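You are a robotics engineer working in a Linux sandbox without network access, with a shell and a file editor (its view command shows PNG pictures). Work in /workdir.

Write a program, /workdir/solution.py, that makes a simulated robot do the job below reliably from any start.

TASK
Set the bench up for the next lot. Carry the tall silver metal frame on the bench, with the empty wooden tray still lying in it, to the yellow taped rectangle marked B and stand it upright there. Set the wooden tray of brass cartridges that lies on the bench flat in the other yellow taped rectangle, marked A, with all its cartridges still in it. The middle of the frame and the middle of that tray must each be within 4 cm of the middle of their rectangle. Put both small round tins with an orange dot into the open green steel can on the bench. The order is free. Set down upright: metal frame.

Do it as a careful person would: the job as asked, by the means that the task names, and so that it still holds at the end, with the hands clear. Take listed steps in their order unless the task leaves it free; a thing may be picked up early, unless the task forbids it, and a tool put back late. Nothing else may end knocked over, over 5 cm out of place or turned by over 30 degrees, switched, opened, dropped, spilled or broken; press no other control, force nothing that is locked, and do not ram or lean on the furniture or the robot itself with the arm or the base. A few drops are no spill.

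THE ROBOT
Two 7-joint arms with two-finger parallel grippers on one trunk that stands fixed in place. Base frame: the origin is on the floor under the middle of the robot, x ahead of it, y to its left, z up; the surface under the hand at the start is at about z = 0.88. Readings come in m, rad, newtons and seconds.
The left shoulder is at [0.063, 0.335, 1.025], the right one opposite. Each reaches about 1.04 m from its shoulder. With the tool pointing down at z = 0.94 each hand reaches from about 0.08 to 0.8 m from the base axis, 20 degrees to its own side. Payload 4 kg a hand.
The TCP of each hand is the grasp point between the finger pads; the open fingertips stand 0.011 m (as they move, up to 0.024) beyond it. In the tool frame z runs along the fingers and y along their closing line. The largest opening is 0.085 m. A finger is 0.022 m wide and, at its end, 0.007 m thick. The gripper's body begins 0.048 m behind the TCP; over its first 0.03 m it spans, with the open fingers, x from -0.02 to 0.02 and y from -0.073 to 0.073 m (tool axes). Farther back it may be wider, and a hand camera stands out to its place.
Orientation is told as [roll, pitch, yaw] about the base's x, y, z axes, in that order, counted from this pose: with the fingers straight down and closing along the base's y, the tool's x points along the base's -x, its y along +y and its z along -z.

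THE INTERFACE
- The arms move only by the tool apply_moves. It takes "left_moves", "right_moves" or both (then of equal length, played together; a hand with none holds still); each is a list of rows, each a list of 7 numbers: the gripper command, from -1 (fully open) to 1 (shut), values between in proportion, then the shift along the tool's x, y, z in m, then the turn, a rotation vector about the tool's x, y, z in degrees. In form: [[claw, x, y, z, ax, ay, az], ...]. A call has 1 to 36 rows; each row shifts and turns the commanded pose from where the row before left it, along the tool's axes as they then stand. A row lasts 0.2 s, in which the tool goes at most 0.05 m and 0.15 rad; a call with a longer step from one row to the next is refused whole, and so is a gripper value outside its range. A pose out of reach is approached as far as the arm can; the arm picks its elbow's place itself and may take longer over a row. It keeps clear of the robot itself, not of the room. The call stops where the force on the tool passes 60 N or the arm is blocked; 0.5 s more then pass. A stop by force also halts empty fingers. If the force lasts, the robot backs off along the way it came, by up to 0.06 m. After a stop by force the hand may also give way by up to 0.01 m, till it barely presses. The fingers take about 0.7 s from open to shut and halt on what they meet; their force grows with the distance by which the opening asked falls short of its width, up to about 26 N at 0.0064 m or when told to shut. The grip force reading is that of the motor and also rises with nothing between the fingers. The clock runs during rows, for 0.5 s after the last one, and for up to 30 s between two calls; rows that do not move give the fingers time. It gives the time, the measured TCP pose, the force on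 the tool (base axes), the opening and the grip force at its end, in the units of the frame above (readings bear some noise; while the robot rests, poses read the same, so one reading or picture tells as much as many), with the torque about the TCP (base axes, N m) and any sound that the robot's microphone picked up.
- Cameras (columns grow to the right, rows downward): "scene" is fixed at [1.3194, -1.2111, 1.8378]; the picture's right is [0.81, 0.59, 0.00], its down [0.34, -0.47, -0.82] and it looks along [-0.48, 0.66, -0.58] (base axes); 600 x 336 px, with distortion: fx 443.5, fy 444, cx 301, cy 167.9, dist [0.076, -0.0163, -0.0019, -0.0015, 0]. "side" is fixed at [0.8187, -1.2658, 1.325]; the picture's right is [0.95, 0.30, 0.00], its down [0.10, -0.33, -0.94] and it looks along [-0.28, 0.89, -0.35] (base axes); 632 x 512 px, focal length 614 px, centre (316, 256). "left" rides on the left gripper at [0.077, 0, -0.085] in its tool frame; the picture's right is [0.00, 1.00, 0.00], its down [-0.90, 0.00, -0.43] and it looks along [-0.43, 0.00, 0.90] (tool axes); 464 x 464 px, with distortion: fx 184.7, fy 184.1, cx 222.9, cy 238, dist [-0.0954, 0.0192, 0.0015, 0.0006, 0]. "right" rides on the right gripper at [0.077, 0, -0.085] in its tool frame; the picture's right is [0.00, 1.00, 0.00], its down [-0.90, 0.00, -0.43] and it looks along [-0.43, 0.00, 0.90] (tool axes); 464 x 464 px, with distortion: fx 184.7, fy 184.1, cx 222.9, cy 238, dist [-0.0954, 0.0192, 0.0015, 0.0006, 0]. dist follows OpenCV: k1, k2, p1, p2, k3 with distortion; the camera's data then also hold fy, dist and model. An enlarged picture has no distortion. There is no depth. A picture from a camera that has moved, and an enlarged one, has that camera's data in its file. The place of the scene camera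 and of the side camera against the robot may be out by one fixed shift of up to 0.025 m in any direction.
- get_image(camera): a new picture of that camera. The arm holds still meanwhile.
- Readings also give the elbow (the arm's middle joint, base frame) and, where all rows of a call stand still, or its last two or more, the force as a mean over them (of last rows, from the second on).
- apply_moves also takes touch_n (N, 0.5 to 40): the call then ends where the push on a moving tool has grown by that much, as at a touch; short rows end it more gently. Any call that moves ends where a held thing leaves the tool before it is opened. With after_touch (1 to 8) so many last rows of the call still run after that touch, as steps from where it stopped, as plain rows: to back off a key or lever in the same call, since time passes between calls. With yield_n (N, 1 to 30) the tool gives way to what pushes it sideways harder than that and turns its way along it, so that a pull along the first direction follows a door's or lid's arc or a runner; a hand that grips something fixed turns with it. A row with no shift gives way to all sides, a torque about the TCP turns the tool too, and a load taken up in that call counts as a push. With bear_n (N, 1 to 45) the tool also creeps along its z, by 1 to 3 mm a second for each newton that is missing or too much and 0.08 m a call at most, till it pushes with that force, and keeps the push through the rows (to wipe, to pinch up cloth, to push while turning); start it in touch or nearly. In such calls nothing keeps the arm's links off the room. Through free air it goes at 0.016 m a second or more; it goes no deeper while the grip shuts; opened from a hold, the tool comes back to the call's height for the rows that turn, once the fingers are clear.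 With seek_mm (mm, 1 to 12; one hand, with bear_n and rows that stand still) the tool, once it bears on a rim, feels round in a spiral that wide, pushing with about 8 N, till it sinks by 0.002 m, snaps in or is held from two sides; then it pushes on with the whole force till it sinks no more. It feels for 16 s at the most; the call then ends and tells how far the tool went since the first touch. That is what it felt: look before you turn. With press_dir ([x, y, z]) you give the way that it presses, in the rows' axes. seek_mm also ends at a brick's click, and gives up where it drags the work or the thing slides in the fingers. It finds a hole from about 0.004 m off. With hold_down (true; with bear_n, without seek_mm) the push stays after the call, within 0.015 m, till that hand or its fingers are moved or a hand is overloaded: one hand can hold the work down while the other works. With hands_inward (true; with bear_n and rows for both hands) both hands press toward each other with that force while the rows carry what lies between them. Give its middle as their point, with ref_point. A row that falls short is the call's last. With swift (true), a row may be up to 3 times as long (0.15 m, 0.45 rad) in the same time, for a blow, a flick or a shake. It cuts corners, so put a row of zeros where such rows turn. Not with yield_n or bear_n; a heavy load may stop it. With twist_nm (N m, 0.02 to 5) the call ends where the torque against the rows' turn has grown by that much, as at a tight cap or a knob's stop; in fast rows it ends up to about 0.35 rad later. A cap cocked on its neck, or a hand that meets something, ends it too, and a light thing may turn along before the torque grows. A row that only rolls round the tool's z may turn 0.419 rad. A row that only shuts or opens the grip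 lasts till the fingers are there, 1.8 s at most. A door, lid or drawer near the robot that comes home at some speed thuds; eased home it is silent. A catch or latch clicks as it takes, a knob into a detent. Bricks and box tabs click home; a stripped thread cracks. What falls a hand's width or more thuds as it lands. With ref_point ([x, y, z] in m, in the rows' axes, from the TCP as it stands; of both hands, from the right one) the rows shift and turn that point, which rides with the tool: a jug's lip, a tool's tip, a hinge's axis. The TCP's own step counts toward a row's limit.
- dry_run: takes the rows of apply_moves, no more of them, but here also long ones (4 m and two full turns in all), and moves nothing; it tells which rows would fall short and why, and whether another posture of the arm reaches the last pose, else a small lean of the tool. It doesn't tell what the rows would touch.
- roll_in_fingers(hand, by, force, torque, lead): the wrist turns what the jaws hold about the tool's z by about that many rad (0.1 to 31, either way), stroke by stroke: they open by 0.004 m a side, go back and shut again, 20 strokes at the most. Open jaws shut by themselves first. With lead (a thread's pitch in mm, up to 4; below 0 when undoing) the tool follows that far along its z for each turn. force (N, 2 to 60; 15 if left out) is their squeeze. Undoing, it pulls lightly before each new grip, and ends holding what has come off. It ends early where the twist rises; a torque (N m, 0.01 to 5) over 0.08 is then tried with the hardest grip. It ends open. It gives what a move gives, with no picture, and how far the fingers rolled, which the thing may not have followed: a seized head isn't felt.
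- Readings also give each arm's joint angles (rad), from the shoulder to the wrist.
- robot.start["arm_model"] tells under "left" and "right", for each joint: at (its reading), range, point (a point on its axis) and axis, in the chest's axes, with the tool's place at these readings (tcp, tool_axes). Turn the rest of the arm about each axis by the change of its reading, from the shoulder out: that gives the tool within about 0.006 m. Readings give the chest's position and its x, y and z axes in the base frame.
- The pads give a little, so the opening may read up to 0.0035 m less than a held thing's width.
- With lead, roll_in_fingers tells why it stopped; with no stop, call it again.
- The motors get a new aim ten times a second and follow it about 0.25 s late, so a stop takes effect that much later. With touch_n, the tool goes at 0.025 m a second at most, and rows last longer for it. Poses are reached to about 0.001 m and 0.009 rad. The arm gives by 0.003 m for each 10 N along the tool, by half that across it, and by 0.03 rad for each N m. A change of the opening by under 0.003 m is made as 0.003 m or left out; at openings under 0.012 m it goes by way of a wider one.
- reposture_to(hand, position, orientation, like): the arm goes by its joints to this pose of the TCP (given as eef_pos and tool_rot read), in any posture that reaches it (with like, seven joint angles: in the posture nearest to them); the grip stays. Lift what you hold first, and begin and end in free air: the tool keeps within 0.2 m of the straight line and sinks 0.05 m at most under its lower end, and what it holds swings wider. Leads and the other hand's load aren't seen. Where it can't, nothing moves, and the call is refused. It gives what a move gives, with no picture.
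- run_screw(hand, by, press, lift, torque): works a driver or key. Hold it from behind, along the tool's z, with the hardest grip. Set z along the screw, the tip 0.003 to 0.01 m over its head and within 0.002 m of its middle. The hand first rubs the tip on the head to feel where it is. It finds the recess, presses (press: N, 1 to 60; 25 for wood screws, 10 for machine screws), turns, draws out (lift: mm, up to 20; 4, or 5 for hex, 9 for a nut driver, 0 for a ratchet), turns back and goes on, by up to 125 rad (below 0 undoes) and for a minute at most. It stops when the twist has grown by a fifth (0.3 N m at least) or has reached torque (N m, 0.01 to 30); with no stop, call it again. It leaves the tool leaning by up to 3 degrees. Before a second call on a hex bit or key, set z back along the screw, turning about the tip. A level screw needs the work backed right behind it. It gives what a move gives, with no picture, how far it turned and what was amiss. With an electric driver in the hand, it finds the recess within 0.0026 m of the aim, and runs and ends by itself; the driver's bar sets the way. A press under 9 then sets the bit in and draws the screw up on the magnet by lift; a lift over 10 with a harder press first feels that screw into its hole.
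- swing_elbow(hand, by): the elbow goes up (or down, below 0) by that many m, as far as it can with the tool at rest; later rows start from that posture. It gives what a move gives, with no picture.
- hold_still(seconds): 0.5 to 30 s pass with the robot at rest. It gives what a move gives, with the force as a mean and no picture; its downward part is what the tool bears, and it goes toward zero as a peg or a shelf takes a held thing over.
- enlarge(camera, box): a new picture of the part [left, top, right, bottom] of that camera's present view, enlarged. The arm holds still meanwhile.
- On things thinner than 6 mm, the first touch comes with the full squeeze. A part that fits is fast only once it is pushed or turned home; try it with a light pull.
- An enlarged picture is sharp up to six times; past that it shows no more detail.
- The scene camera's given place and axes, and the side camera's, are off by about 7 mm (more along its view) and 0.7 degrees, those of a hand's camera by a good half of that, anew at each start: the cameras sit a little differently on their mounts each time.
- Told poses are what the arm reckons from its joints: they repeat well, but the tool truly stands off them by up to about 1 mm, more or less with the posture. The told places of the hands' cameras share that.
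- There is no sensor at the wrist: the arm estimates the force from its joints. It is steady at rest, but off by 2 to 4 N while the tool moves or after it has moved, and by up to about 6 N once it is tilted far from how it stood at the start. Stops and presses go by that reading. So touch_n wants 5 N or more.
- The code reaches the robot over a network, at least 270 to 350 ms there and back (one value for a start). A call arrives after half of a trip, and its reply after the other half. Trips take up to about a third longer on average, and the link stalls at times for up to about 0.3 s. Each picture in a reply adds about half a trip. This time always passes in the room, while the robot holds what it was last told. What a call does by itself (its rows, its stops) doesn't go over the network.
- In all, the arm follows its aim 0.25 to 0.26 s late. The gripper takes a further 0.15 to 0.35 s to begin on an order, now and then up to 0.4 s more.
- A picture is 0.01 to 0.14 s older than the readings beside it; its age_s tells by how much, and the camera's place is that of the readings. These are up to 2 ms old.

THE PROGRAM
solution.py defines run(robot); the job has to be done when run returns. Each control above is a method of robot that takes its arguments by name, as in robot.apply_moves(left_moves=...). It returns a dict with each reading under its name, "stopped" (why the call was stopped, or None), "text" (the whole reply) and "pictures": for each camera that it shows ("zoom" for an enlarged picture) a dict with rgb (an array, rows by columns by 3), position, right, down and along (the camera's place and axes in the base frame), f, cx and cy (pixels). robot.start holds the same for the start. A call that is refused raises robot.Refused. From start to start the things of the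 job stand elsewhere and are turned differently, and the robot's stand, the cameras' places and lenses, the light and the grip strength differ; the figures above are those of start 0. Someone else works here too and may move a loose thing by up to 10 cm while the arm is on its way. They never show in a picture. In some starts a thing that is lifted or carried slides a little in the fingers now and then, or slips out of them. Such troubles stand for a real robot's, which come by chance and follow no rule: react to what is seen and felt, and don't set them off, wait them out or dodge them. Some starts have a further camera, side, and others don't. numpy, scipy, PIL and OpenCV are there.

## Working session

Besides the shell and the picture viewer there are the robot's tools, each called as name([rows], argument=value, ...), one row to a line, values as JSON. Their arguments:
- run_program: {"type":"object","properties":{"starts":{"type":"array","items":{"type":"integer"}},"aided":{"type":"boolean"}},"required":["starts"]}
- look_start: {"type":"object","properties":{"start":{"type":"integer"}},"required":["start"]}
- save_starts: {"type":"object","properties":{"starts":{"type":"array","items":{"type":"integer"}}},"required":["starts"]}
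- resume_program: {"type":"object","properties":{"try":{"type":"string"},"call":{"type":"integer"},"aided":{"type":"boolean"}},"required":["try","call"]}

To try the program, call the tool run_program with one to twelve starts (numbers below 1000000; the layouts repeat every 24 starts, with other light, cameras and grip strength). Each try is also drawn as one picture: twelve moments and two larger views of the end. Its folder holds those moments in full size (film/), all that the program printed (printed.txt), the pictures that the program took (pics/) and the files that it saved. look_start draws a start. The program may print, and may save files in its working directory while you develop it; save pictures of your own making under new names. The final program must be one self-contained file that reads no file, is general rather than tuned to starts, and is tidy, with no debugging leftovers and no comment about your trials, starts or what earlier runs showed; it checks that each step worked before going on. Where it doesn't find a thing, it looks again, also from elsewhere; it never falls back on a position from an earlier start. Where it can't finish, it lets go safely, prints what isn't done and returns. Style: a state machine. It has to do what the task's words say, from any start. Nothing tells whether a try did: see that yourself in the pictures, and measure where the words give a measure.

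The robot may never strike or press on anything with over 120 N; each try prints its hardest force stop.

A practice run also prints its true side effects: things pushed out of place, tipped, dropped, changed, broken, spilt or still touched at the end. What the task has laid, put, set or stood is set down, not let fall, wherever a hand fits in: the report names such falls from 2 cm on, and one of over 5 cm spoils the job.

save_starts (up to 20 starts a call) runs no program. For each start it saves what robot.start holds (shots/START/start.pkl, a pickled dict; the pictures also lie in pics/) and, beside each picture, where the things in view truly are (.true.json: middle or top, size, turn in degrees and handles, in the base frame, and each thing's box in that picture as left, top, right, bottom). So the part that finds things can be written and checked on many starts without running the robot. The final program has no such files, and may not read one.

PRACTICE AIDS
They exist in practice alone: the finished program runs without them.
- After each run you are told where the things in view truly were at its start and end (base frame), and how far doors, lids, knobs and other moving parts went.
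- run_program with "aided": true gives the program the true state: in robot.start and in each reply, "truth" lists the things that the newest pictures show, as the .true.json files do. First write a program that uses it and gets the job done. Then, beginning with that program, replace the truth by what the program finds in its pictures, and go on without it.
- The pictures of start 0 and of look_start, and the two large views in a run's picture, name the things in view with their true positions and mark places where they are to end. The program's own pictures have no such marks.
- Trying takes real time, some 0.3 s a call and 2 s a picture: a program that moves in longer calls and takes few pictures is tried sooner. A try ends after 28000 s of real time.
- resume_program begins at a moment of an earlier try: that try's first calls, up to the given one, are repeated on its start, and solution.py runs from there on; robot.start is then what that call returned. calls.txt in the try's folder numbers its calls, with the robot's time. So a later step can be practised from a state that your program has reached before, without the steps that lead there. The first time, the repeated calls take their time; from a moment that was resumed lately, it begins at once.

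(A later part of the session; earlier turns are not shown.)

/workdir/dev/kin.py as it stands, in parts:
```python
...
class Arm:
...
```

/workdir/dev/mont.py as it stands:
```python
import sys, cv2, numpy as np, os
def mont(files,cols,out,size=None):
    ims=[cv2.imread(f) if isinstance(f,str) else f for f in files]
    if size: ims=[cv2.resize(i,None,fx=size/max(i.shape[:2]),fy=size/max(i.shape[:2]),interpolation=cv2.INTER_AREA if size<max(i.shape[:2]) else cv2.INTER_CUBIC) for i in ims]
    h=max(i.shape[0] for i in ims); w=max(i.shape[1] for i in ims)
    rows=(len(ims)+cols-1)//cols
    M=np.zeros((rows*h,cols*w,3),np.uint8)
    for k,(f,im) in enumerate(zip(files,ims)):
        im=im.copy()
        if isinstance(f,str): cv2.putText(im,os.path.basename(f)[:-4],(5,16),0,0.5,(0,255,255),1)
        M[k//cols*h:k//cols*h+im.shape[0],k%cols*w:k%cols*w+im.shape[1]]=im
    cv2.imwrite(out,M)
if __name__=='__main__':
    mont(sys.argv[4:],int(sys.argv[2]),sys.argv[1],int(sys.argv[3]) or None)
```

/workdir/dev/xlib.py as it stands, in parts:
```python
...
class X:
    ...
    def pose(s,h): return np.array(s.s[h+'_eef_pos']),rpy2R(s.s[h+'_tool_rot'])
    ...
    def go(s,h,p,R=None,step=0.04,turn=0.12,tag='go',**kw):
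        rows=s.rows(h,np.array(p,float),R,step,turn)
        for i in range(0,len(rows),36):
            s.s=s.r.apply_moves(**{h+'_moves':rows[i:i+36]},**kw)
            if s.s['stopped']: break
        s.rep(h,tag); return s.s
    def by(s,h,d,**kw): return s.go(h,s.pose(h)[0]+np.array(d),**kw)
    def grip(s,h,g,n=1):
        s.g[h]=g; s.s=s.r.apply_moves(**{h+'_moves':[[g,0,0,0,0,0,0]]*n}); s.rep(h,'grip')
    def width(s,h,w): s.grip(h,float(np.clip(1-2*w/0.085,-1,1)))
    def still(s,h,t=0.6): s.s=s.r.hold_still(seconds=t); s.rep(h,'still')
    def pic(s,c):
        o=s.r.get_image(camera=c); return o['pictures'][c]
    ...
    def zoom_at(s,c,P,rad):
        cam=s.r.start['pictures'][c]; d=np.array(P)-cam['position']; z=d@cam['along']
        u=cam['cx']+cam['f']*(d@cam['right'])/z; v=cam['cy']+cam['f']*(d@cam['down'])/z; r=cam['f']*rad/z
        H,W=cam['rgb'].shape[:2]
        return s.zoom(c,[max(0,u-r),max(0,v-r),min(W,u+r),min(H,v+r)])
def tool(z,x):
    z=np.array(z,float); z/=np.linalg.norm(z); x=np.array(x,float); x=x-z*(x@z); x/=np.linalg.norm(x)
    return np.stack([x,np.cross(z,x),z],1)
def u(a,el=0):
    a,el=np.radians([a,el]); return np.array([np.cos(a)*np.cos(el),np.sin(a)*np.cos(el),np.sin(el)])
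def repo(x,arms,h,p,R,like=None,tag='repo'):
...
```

```bash
cd /workdir; cut -c1-420 runs/004_start1/printed.txt; ls runs/004_start1 runs/004_start1/pics | grep -v json; P=runs/004_start1/pics; python3 dev/mont.py v/a.png 3 0 $P/*zoom.png;  python3 dev/mont.py v/b.png 4 480 $(ls $P/*side.png $P/*left.png $P/*scene.png | grep -v 000_)
```

```text
az -59.09397443069213
go t 3.7 left [0.4003, 0.4198, 1.0995] [-0.002, 0.002, -0.002] F [1.7, -0.8, 2.0] M [-0.01, 0.21, 0.03] w 0.0852 0.1 q [1.709, -0.407, 1.527, 1.614, 0.405, 1.55, 2.948] el [0.094, 0.4871, 1.4139] STOP None
want [-0.144  0.263  0.111  1.705 -0.031  1.175 -0.277]
.2]
right_moment: [-0.14, -0.12, -0.01]
right_gripper_width: 0.0852
right_finger_force: 0.0
right_joint angles: [0.527, 0.148, -0.077, 1.028, 0.012, 1.967, 2.541]
right_elbow: [0.1161, -0.304, 1.4411]
chest position: [-0.0, 0.0, 1.0247]
chest axes: [[1.0, 0.0, 0.0], [0.0, 1.0, 0.0], [0.0, 0.0, 1.0]]
repo t 14.1 left [0.4501, 0.4208, 0.9999] [0.0, -0.002, -2.602] F [0.0, -0.7, 0.8] M [0.15, -0.07, 0.04] w 0.0852 0.0 q [-0.131, 0.265, 0.129, 1.703, -0.037, 1.178, -0.269] el [0.169, 0.3501, 1.4311] STOP None
grip t 16.1 left [0.4502, 0.4205, 1.0] [0.0, -0.002, -2.604] F [0.0, -0.7, 0.8] M [0.16, -0.07, 0.04] w 0.0524 0.1 q [-0.131, 0.265, 0.129, 1.703, -0.037, 1.176, -0.269] el [0.169, 0.3501, 1.4311] STOP None
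go t 20.4 left [0.4496, 0.4206, 1.0001] [0.002, -0.002, 2.109] F [1.7, 0.2, 2.3] M [0.08, 0.33, -0.03] w 0.0524 0.1 q [-0.333, 0.272, -0.133, 1.696, 0.038, 1.178, 1.223] el [0.1641, 0.3721, 1.4301] STOP None
grip t 23.8 left [0.4499, 0.4206, 1.0002] [0.002, -0.002, 2.112] F [1.7, 0.2, 2.3] M [0.1, 0.34, -0.03] w 0.0 17.8 q [-0.333, 0.272, -0.131, 1.696, 0.038, 1.178, 1.22] el [0.1641, 0.3721, 1.4301] STOP None
grip t 26.4 left [0.4499, 0.4206, 1.0002] [0.002, -0.002, 2.112] F [1.7, 0.2, 2.3] M [0.1, 0.33, -0.03] w 0.0852 0.1 q [-0.333, 0.272, -0.131, 1.696, 0.038, 1.178, 1.22] el [0.1641, 0.3721, 1.4301] STOP None
go t 33.3 left [0.4499, 0.4197, 0.9998] [0.004, 0.0, -1.03] F [-0.6, 0.9, 2.5] M [-0.2, -0.11, 0.05] w 0.0852 0.0 q [0.08, 0.267, 0.398, 1.717, -0.11, 1.176, -1.766] el [0.174, 0.327, 1.4301] STOP None
want [ 1.823 -1.137  1.25   2.387  0.532 -0.127 -1.058]

repo t 40.5 left [0.4551, 0.1451, 1.1781] [1.571, -0.004, -2.618] F [1.7, 2.2, 4.5] M [0.65, 0.62, -0.38] w 0.0852 0.0 q [1.826, -1.145, 1.243, 2.386, 0.452, -0.119, -0.983] el [0.1661, 0.696, 1.204] STOP None
go t 44.1 left [0.5148, 0.0413, 1.178] [1.571, -0.004, -2.618] F [1.3, 1.3, 4.6] M [0.65, 0.42, -0.24] w 0.0852 0.0 q [2.213, -0.965, 1.489, 2.257, 0.41, -0.38, -0.983] el [0.2741, 0.5981, 1.269] STOP None
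still t 46.7 left [0.5148, 0.0413, 1.178] [1.569, -0.004, -2.618] F [1.2, 1.2, 4.7] M [0.65, 0.43, -0.22] w 0.0852 0.1 q [2.211, -0.963, 1.489, 2.257, 0.41, -0.38, -0.983] el [0.2739, 0.597, 1.2701] STOP None
grip t 49.0 left [0.5142, 0.043, 1.1821] [1.574, 0.0, -2.614] F [-1.7, 3.7, 10.9] M [0.41, 0.26, -0.15] w 0.0576 21.0 q [2.204, -0.96, 1.478, 2.257, 0.408, -0.38, -0.984] el [0.271, 0.598, 1.2709] STOP None
still t 50.5 left [0.5139, 0.0435, 1.1821] [1.574, 0.0, -2.614] F [-2.4, 5.1, 10.5] M [0.39, 0.2, -0.47] w 0.0571 20.9 q [2.203, -0.96, 1.478, 2.258, 0.408, -0.38, -0.984] el [0.2699, 0.5991, 1.271] STOP None
go t 52.4 left [0.5086, 0.0378, 1.185] [1.536, 0.0, -2.64] F [3.1, 1.5, -18.3] M [0.33, 0.06, -0.53] w 0.0564 19.2 q [2.19, -0.937, 1.442, 2.231, 0.386, -0.298, -1.0] el [0.264, 0.5969, 1.2788] STOP None
still t 53.9 left [0.5086, 0.0377, 1.185] [1.536, 0.0, -2.64] F [3.4, 1.6, -18.1] M [0.33, 0.09, -0.55] w 0.0564 20.0 q [2.19, -0.937, 1.442, 2.231, 0.386, -0.298, -1.0] el [0.264, 0.5969, 1.2788] STOP None
[{'name': 'metal frame', 'centre': [0.507, 0.04, 1.048], 'size': [0.164, 0.132, 0.33], 'yaw': 29.0, 'tilt': 3, 'foot_top_z': [0.88, 1.216]}, {'name': 'empty wooden tray', 'centre': [0.504, 0.046, 0.9], 'size': [0.146, 0.25, 0.027], 'yaw': 29.0, 'tilt': 3, 'foot_top_z': [0.881, 0.92]}]
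go t 61.9 left [0.5526, 0.0713, 1.1873] [1.478, 0.0, -1.559] F [3.8, 5.5, -15.4] M [0.15, 0.36, -0.63] w 0.0559 18.3 q [3.061, -0.693, 1.63, 2.142, -0.99, -1.78, -0.499] el [0.324, 0.339, 1.353] STOP stopped in row 22 (left hand): the arm was blocked; the commanded pose is now the measured one
still t 63.3 left [0.5526, 0.0713, 1.1873] [1.478, 0.0, -1.559] F [3.7, 5.5, -15.3] M [0.12, 0.35, -0.59] w 0.0559 18.2 q [3.061, -0.693, 1.63, 2.142, -0.99, -1.78, -0.499] el [0.324, 0.339, 1.353] STOP None
[{'name': 'metal frame', 'centre': [0.544, 0.07, 1.05], 'size': [0.164, 0.132, 0.33], 'yaw': 90.0, 'tilt': 5, 'foot_top_z': [0.88, 1.221]}, {'name': 'empty wooden tray', 'centre': [0.529, 0.071, 0.904], 'size': [0.146, 0.25, 0.027], 'yaw': 90.0, 'tilt': 5, 'foot_top_z': [0.88, 0.929]}]
go t 68.1 left [0.7989, 0.0728, 1.1893] [1.433, 0.0, -1.55] F [2.3, 4.7, -15.0] M [0.26, 0.74, -0.46] w 0.0559 18.7 q [3.007, -0.941, 1.817, 1.511, -0.745, -1.246, -0.126] el [0.3951, 0.362, 1.278] STOP None
still t 69.6 left [0.7989, 0.0727, 1.1892] [1.433, 0.0, -1.55] F [2.6, 4.6, -14.3] M [0.41, 0.79, -0.51] w 0.0559 18.6 q [3.005, -0.941, 1.815, 1.513, -0.745, -1.246, -0.126] el [0.3951, 0.362, 1.278] STOP None
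[{'name': 'metal frame', 'centre': [0.783, 0.072, 1.053], 'size': [0.164, 0.132, 0.33], 'yaw': 90.0, 'tilt': 9, 'foot_top_z': [0.88, 1.226]}, {'name': 'empty wooden tray', 'centre': [0.757, 0.073, 0.909], 'size': [0.146, 0.25, 0.027], 'yaw': 90.0, 'tilt': 7, 'foot_top_z': [0.88, 0.939]}]
go t 71.6 left [0.8014, 0.0683, 1.1885] [1.465, -0.002, -1.559] F [1.0, 5.0, -13.2] M [0.33, 0.9, -0.66] w 0.0559 18.8 q [3.012, -0.96, 1.822, 1.52, -0.688, -1.253, -0.154] el [0.4002, 0.3612, 1.2711] STOP None
still t 73.0 left [0.8018, 0.0683, 1.1885] [1.465, -0.002, -1.559] F [0.7, 4.6, -13.0] M [0.17, 0.91, -0.67] w 0.0564 18.5 q [3.012, -0.962, 1.822, 1.518, -0.689, -1.251, -0.152] el [0.4002, 0.3612, 1.2711] STOP None
grip t 74.5 left [0.8002, 0.0678, 1.1984] [1.485, 0.002, -1.56] F [0.7, 4.0, 0.9] M [0.19, 0.5, -0.55] w 0.0852 0.1 q [3.012, -0.953, 1.822, 1.52, -0.675, -1.253, -0.154] el [0.398, 0.3611, 1.2741] STOP None
go t 76.9 left [0.6507, 0.0713, 1.1731] [1.48, 0.002, -1.561] F [3.5, 3.7, 1.7] M [0.01, 0.39, -0.43] w 0.0852 0.0 q [3.002, -0.826, 1.738, 1.972, -0.782, -1.6, -0.391] el [0.3639, 0.36, 1.3151] STOP None
runs/004_start1:
calls.txt
film
film.png
pics
printed.txt
shots.pkl
solution.py

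runs/004_start1/pics:
000_left.png
000_right.png
000_scene.png
000_side.png
004_zoom.png
006_zoom.png
009_zoom.png
010_zoom.png
012_zoom.png
015_zoom.png
018_zoom.png
019_side.png
020_scene.png
023_side.png
024_left.png
026_side.png
027_left.png
035_side.png
036_left.png
037_side.png
038_side.png
042_side.png
046_side.png
052_side.png
```

View /workdir/v/a.png

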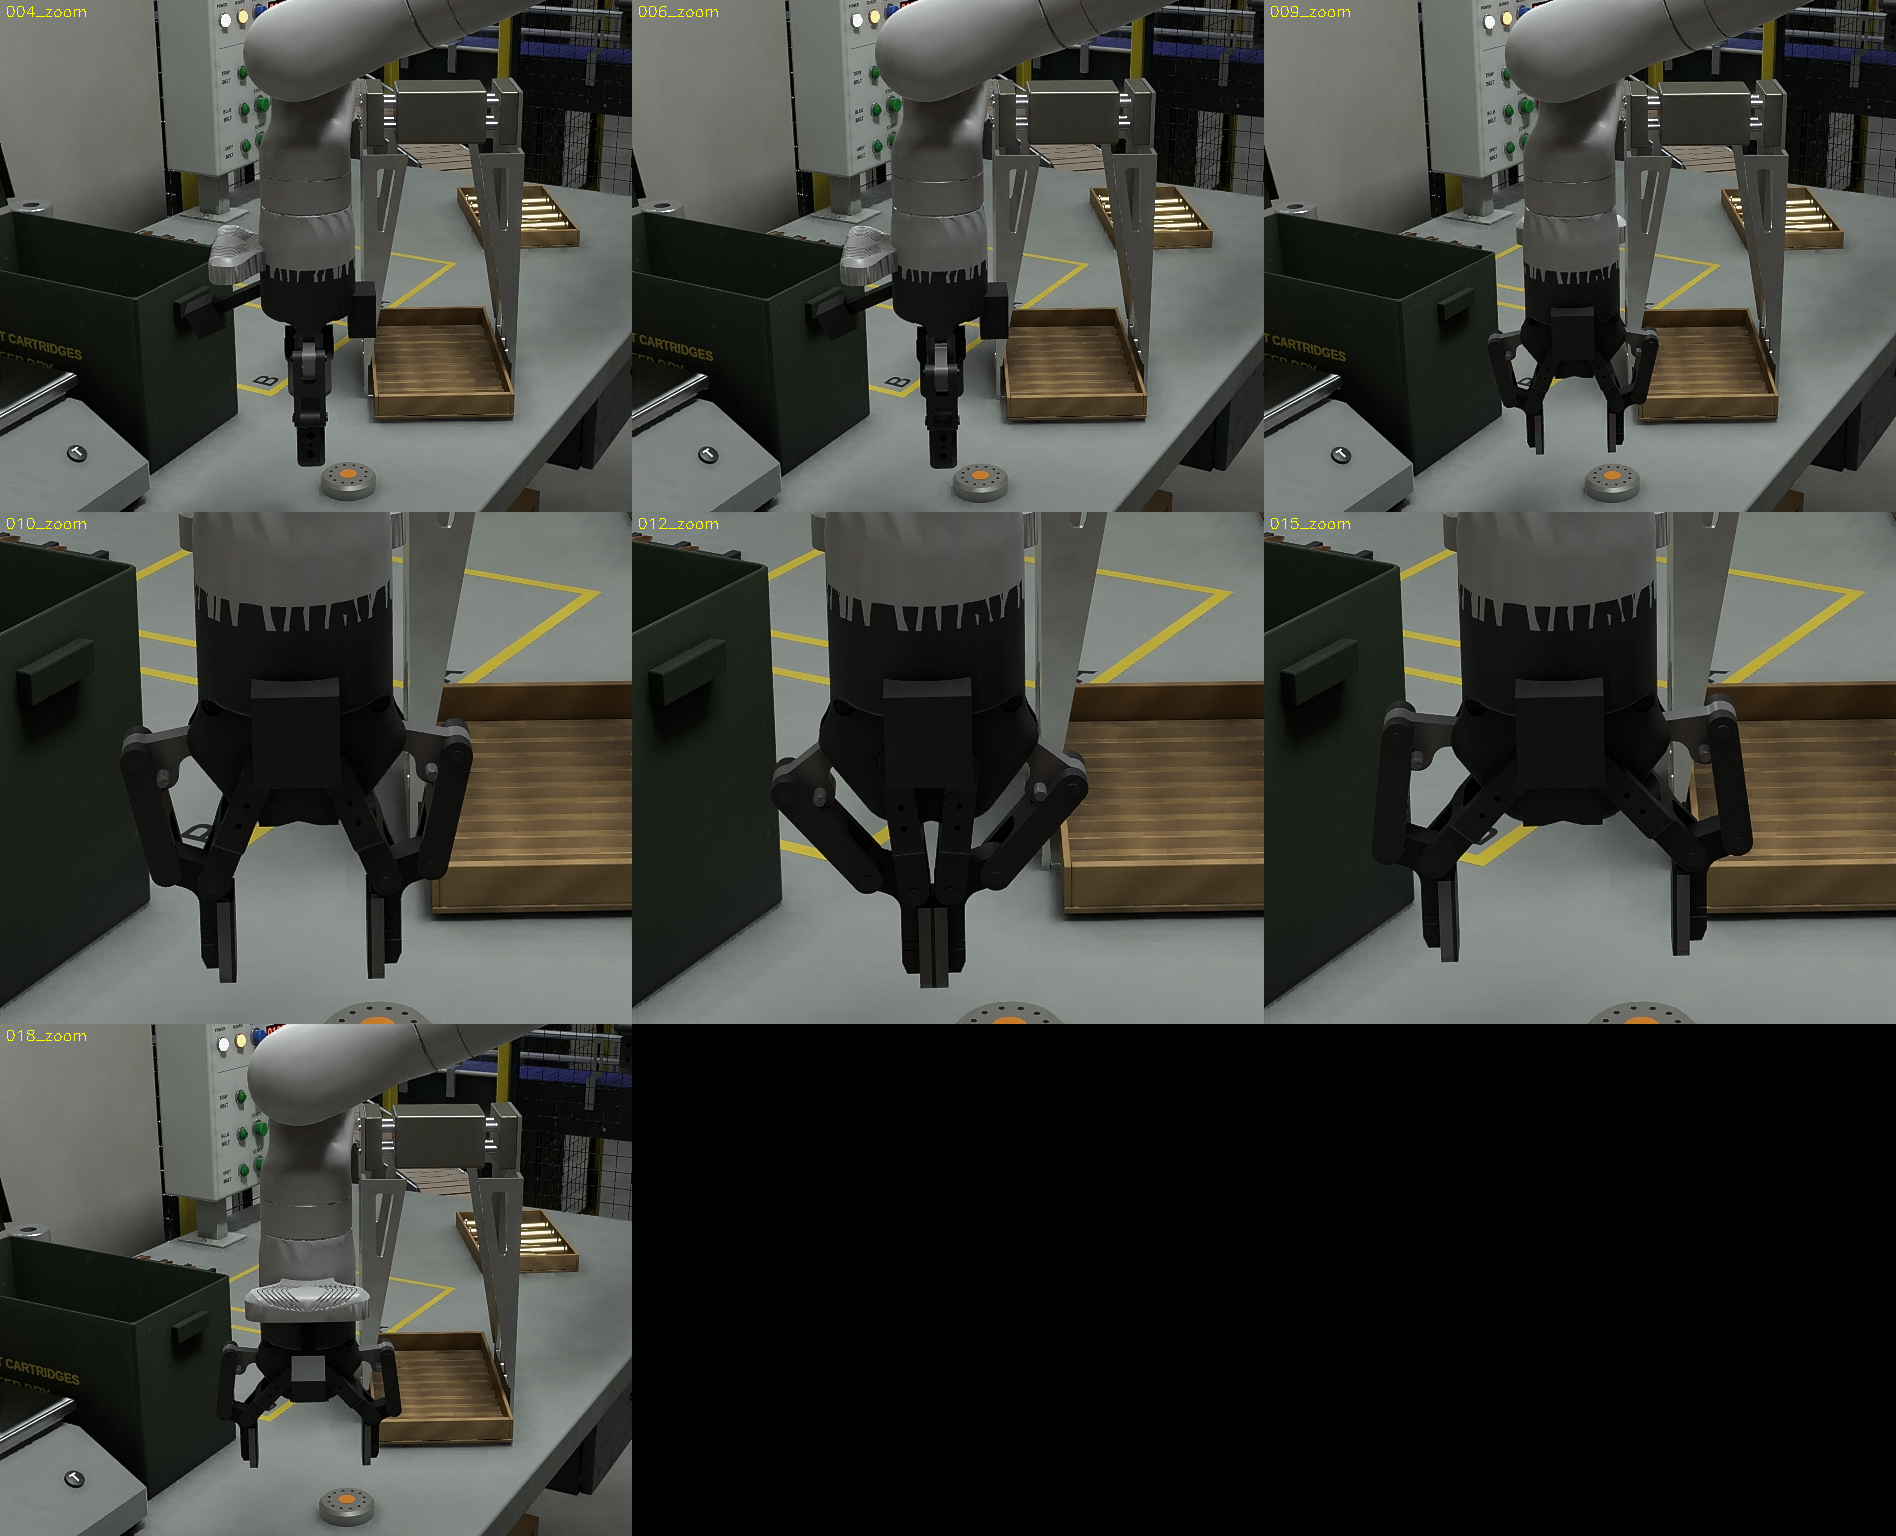

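View /workdir/v/b.png

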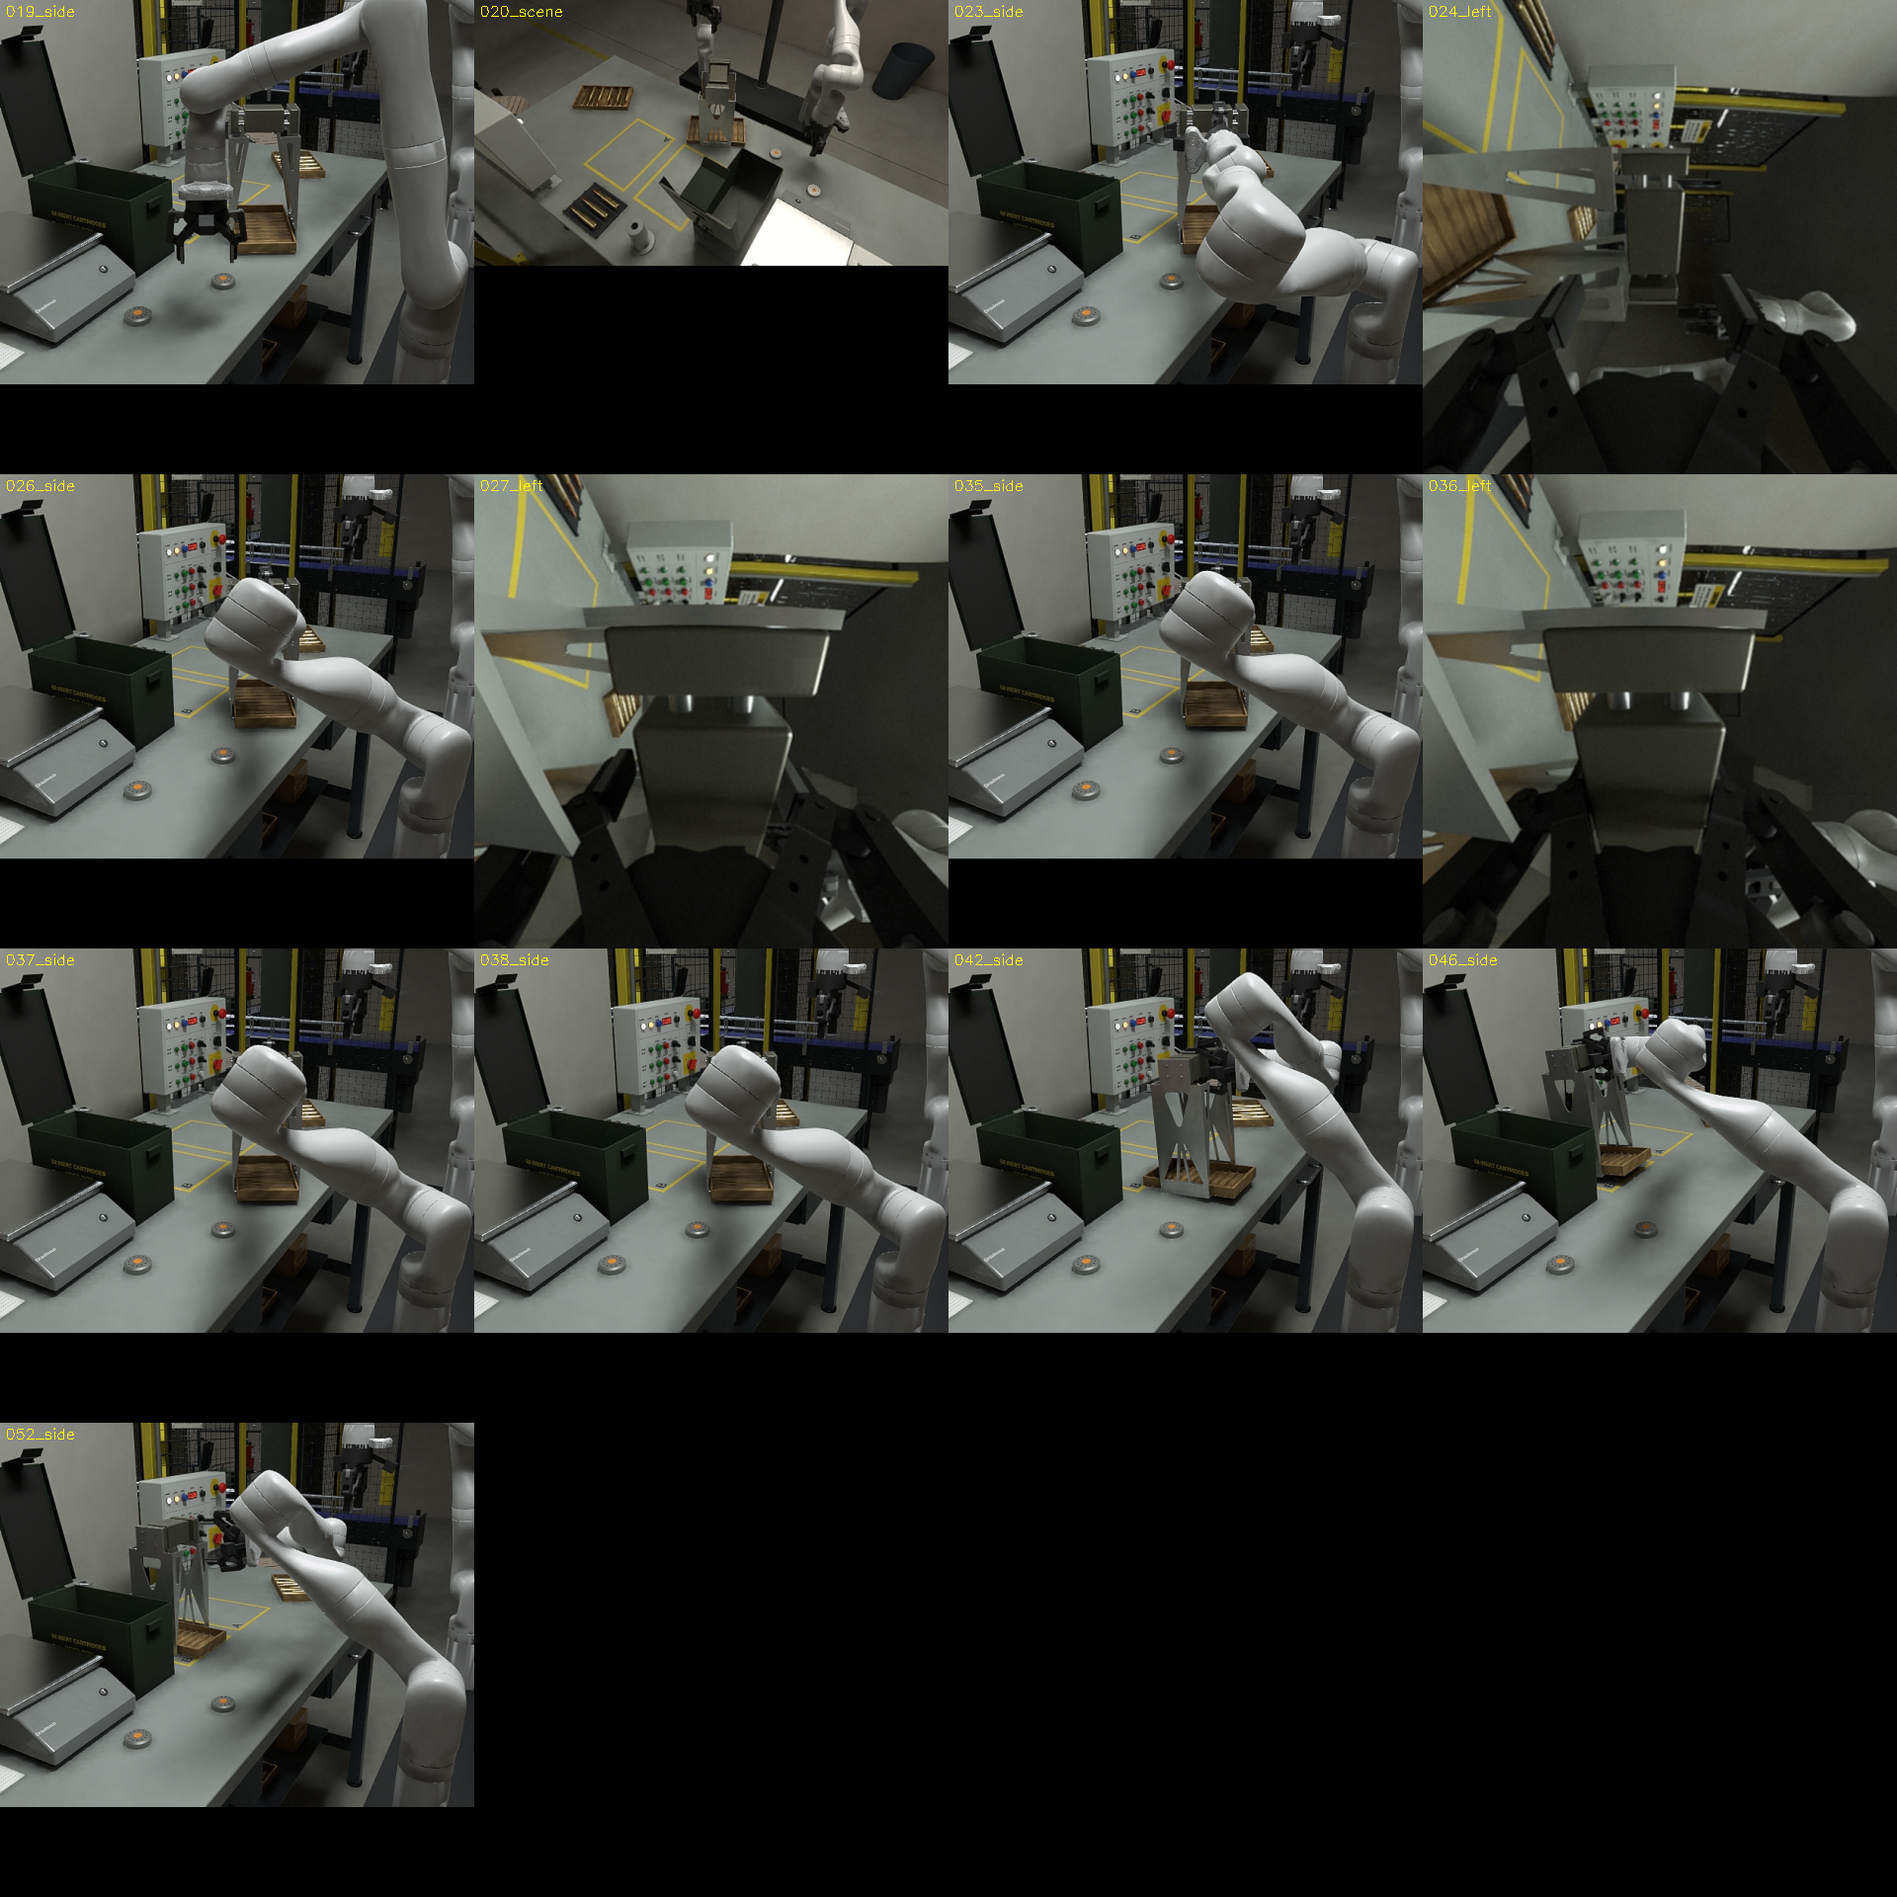

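```bash
cd /workdir; cat > dev/e3.py <<'E'
def run(robot):
    x=X(robot); arms={h:Arm(robot.start,h) for h in ('left','right')}
    def tr(*names,cam='side'):
        print('   ',[(t['name'][:8],t['centre'],t['yaw'],t['tilt'],t['foot_top_z']) for t in x.r.get_image(camera=cam)['truth'] if any(n in t['name'] for n in names) and 'centre' in t])
    N=[0,0.3,0,1.5,0,1.3,0]
    x.go('left',[0.35,0.42,1.15])
    x.go('right',[0.4,-0.3,1.2])
    C=np.array([0.515,0.041,1.192]); a=u(30,-62); R=tool(a,[0,0,1])
    repo(x,arms,'right',[0.45,-0.2,1.28],R,like=N)
    x.go('right',C-a*0.07); x.go('right',C,step=0.015)
    x.still('right'); x.grip('right',1); x.still('right'); x.pic('right')
    x.by('right',[0,0,0.03],step=0.006); x.still('right'); tr('frame')
    x.still('right',5); tr('frame')
    x.by('right',[0,0,0.02],step=0.006); x.still('right'); tr('frame'); x.pic('right')
    x.by('right',[0,-0.1,0],step=0.015); x.still('right'); tr('frame')
    x.by('right',[0,0.1,0],step=0.015); x.still('right'); tr('frame')
    x.by('right',[0,0,-0.05],step=0.004); x.still('right'); tr('frame')
    x.grip('right',-1); x.by('right',-a*0.08)
    x.go('right',[0.5,-0.3,1.25],tool(u(0,-62),[0,0,1]))
    # tray
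    T=np.array([0.643,-0.529,0.912])+0.071*u(33); R=tool([0,0,-1],u(-57))
    x.go('right',T+[0,0,0.06],R); x.width('right',0.03); x.pic('right')
    x.go('right',T,step=0.01,touch_n=8); x.pic('right'); x.still('right')
    x.grip('right',1); x.still('right'); tr('filled')
    for i in range(4):
        x.by('right',[0,0,0.01],step=0.004); x.still('right'); tr('filled')
    x.zoom_at('side',T,0.2); x.zoom_at('scene',T,0.2); x.pic('right')
    x.by('right',[0,0,-0.04],step=0.004); x.still('right'); tr('filled')
    x.by('right',[0,0.1,0],step=0.01); x.still('right'); tr('filled')
    x.go('right',x.pose('right')[0],tool([0,0,-1],u(-27)),turn=0.05); x.still('right'); tr('filled'); x.pic('right')
    x.width('right',0.03); x.by('right',[0,0,0.08])
    # tins
    for T,z in (([0.476,0.313,0.902],0.935),([0.555,0.503,0.902],1.09)):
        R=tool([0,0,-1],u(0)); T=np.array(T)
        if z<1: repo(x,arms,'left',T+[0,0,0.15],R,like=N)
        else: x.go('left',T+[0,0,0.15],R)
        x.width('left',0.075); x.go('left',T,step=0.02); x.grip('left',1); x.by('left',[0,0,0.03]); x.pic('left'); x.go('left',[0.55,0.31,1.12])
        R=tool(u(0,-80),u(0)); x.go('left',[0.76,0.31,1.11],R); x.pic('left')
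        x.go('left',[0.76,0.31,z],step=0.015); x.pic('side');x.pic('left'); x.width('left',0.065); print(x.s['text']); x.go('left',[0.76,0.31,1.11]); x.go('left',[0.55,0.4,1.12])
E
cat dev/xlib.py dev/kin.py dev/e3.py > solution.py
```

```text
(no output)
```

run_program(starts=[1], aided=true)

```text
start 1: the program ran to its end; ended at 180 s after 96 calls; force stops 0; side effects: desiccant was dropped, not set down; orange-dot desiccant tin was let fall 3 cm into its place; orange-dot desiccant tin was let fall 17 cm into its place; picture: runs/005_start1/film.png
truly, at the start (base frame, m): metal frame middle [0.515, 0.041, 1.045], turned 30.0 degrees; taped spot B top [0.8, 0.07, 0.88], turned -90.0 degrees; part-filled wooden tray middle [0.643, -0.529, 0.893], turned -147.0 degrees; taped spot A top [0.8, -0.2, 0.88], turned -90.0 degrees; orange-dot desiccant tin middle [0.476, 0.313, 0.887], turned 11.0 degrees; lot 2208 steel can top [0.8, 0.31, 0.883], turned 90.0 degrees; orange-dot desiccant tin middle [0.555, 0.503, 0.887], turned 153.0 degrees; empty wooden tray middle [0.515, 0.041, 0.897], turned 30.0 degrees
truly, at the end (base frame, m): metal frame middle [0.528, 0.049, 1.045], turned 30.0 degrees; taped spot B top [0.8, 0.07, 0.88], turned -90.0 degrees; part-filled wooden tray middle [0.665, -0.452, 0.893], turned -119.0 degrees; taped spot A top [0.8, -0.2, 0.88], turned -90.0 degrees; orange-dot desiccant tin middle [0.761, 0.312, 0.891], turned 17.0 degrees; lot 2208 steel can top [0.8, 0.31, 0.883], turned 90.0 degrees; orange-dot desiccant tin middle [0.718, 0.306, 0.899], turned 24.0 degrees; brass cartridge middle [0.703, -0.473, 0.893], turned -26.0 degrees; brass cartridge middle [0.627, -0.432, 0.893], turned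 -26.0 degrees; brass cartridge middle [0.684, -0.462, 0.893], turned -25.0 degrees; brass cartridge middle [0.646, -0.442, 0.893], turned -25.0 degrees; brass cartridge middle [0.743, -0.494, 0.893], turned -24.0 degrees; brass cartridge middle [0.59, -0.412, 0.893], turned -25.0 degrees; brass cartridge middle [0.723, -0.483, 0.893], turned -26.0 degrees; brass cartridge middle [0.607, -0.421, 0.893], turned -22.0 degrees; brass cartridge middle [0.571, -0.402, 0.893], turned -26.0 degrees
truly, parts that move: bench scale tare button slides from 0 (shut) to 2 (open) mm: -0 at the start, -0 to -0 on the way, -0 at the end; left bench drawer slides from 0 (shut) to 360 (open) mm: 0 at the start, 0 to 0 on the way, 0 at the end
0.5018, 0.9025] [0.0, -0.004, 3.135] F [0.5, 0.5, 1.0] M [0.02, -0.02, 0.16] w 0.052 22.6 q [-0.25, 0.637, 0.145, 1.438, -0.096, 1.077, 0.419] el [0.302, 0.3969, 1.3631] STOP None
go t 160.5 left [0.5551, 0.5021, 0.9325] [0.0, -0.004, 3.135] F [0.4, -0.2, 1.0] M [-0.05, 0.21, 0.01] w 0.052 22.9 q [-0.248, 0.602, 0.148, 1.396, -0.089, 1.152, 0.414] el [0.2899, 0.394, 1.3711] STOP None
go t 164.0 left [0.5504, 0.3118, 1.1204] [0.0, -0.004, 3.136] F [0.2, 0.4, 2.1] M [-0.1, 0.13, 0.05] w 0.052 22.6 q [0.096, 0.436, 0.11, 1.059, -0.045, 1.651, 0.005] el [0.2381, 0.3179, 1.4057] STOP None
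go t 166.5 left [0.7289, 0.3101, 1.1112] [0.004, 0.153, 3.14] F [0.8, 0.7, 0.6] M [-0.11, 0.2, 0.07] w 0.052 22.5 q [0.031, 0.988, 0.113, 0.044, -0.11, 1.957, -0.024] el [0.4121, 0.3253, 1.256] STOP None
go t 172.2 left [0.7371, 0.3103, 1.1024] [-0.004, 0.162, -3.14] F [0.5, 0.3, 1.3] M [-0.04, 0.11, 0.02] w 0.052 23.0 q [0.035, 1.009, 0.278, 0.019, -0.265, 1.951, -0.026] el [0.4171, 0.3229, 1.2468] STOP None
grip t 174.8 left [0.737, 0.3106, 1.1029] [0.002, 0.162, -3.14] F [0.6, 0.2, 1.8] M [0.0, 0.15, 0.01] w 0.0655 0.0 q [0.031, 1.009, 0.274, 0.021, -0.267, 1.951, -0.024] el [0.4169, 0.3238, 1.2469] STOP None
t: 174.8
left_eef_pos: [0.737, 0.3106, 1.1029]
left_tool_rot: [0.002, 0.162, -3.14]
left_contact_force: [0.6, 0.2, 1.8]
left_mean force: [0.59, 0.19, 1.55]
left_moment: [0.0, 0.15, 0.01]
left_gripper_width: 0.0655
left_finger_force: 0.0
left_joint angles: [0.031, 1.009, 0.274, 0.021, -0.267, 1.951, -0.024]
left_elbow: [0.4169, 0.3238, 1.2469]
right_eef_pos: [0.7017, -0.3903, 0.9914]
right_tool_rot: [-0.009, 0.003, 2.667]
right_contact_force: [-0.6, 0.0, -1.3]
right_mean force: [-0.54, 0.04, -1.33]
right_moment: [-0.03, -0.08, -0.01]
right_gripper_width: 0.03
right_finger_force: 0.0
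right_joint angles: [-0.051, 0.894, 0.168, 0.639, -0.138, 1.609, -0.325]
right_elbow: [0.3881, -0.352, 1.2869]
left joints allow a turn about the tool's z of: [2.967, -2.967]
chest position: [-0.0, 0.0, 1.0247]
chest axes: [[1.0, 0.0, 0.0], [0.0, 1.0, 0.0], [0.0, 0.0, 1.0]]
heard: thud
go t 176.0 left [0.7375, 0.3103, 1.1029] [0.002, 0.164, -3.14] F [0.2, 0.3, 1.5] M [-0.02, 0.07, 0.04] w 0.0655 0.0 q [0.031, 1.009, 0.274, 0.019, -0.267, 1.95, -0.024] el [0.4169, 0.3238, 1.2469] STOP None
go t 179.4 left [0.551, 0.3992, 1.1193] [0.002, 0.162, -3.142] F [1.4, 0.4, 1.6] M [-0.08, 0.32, 0.06] w 0.0655 0.0 q [0.056, 0.321, 0.321, 1.258, -0.141, 1.421, 0.253] el [0.1951, 0.3279, 1.423] STOP None
```

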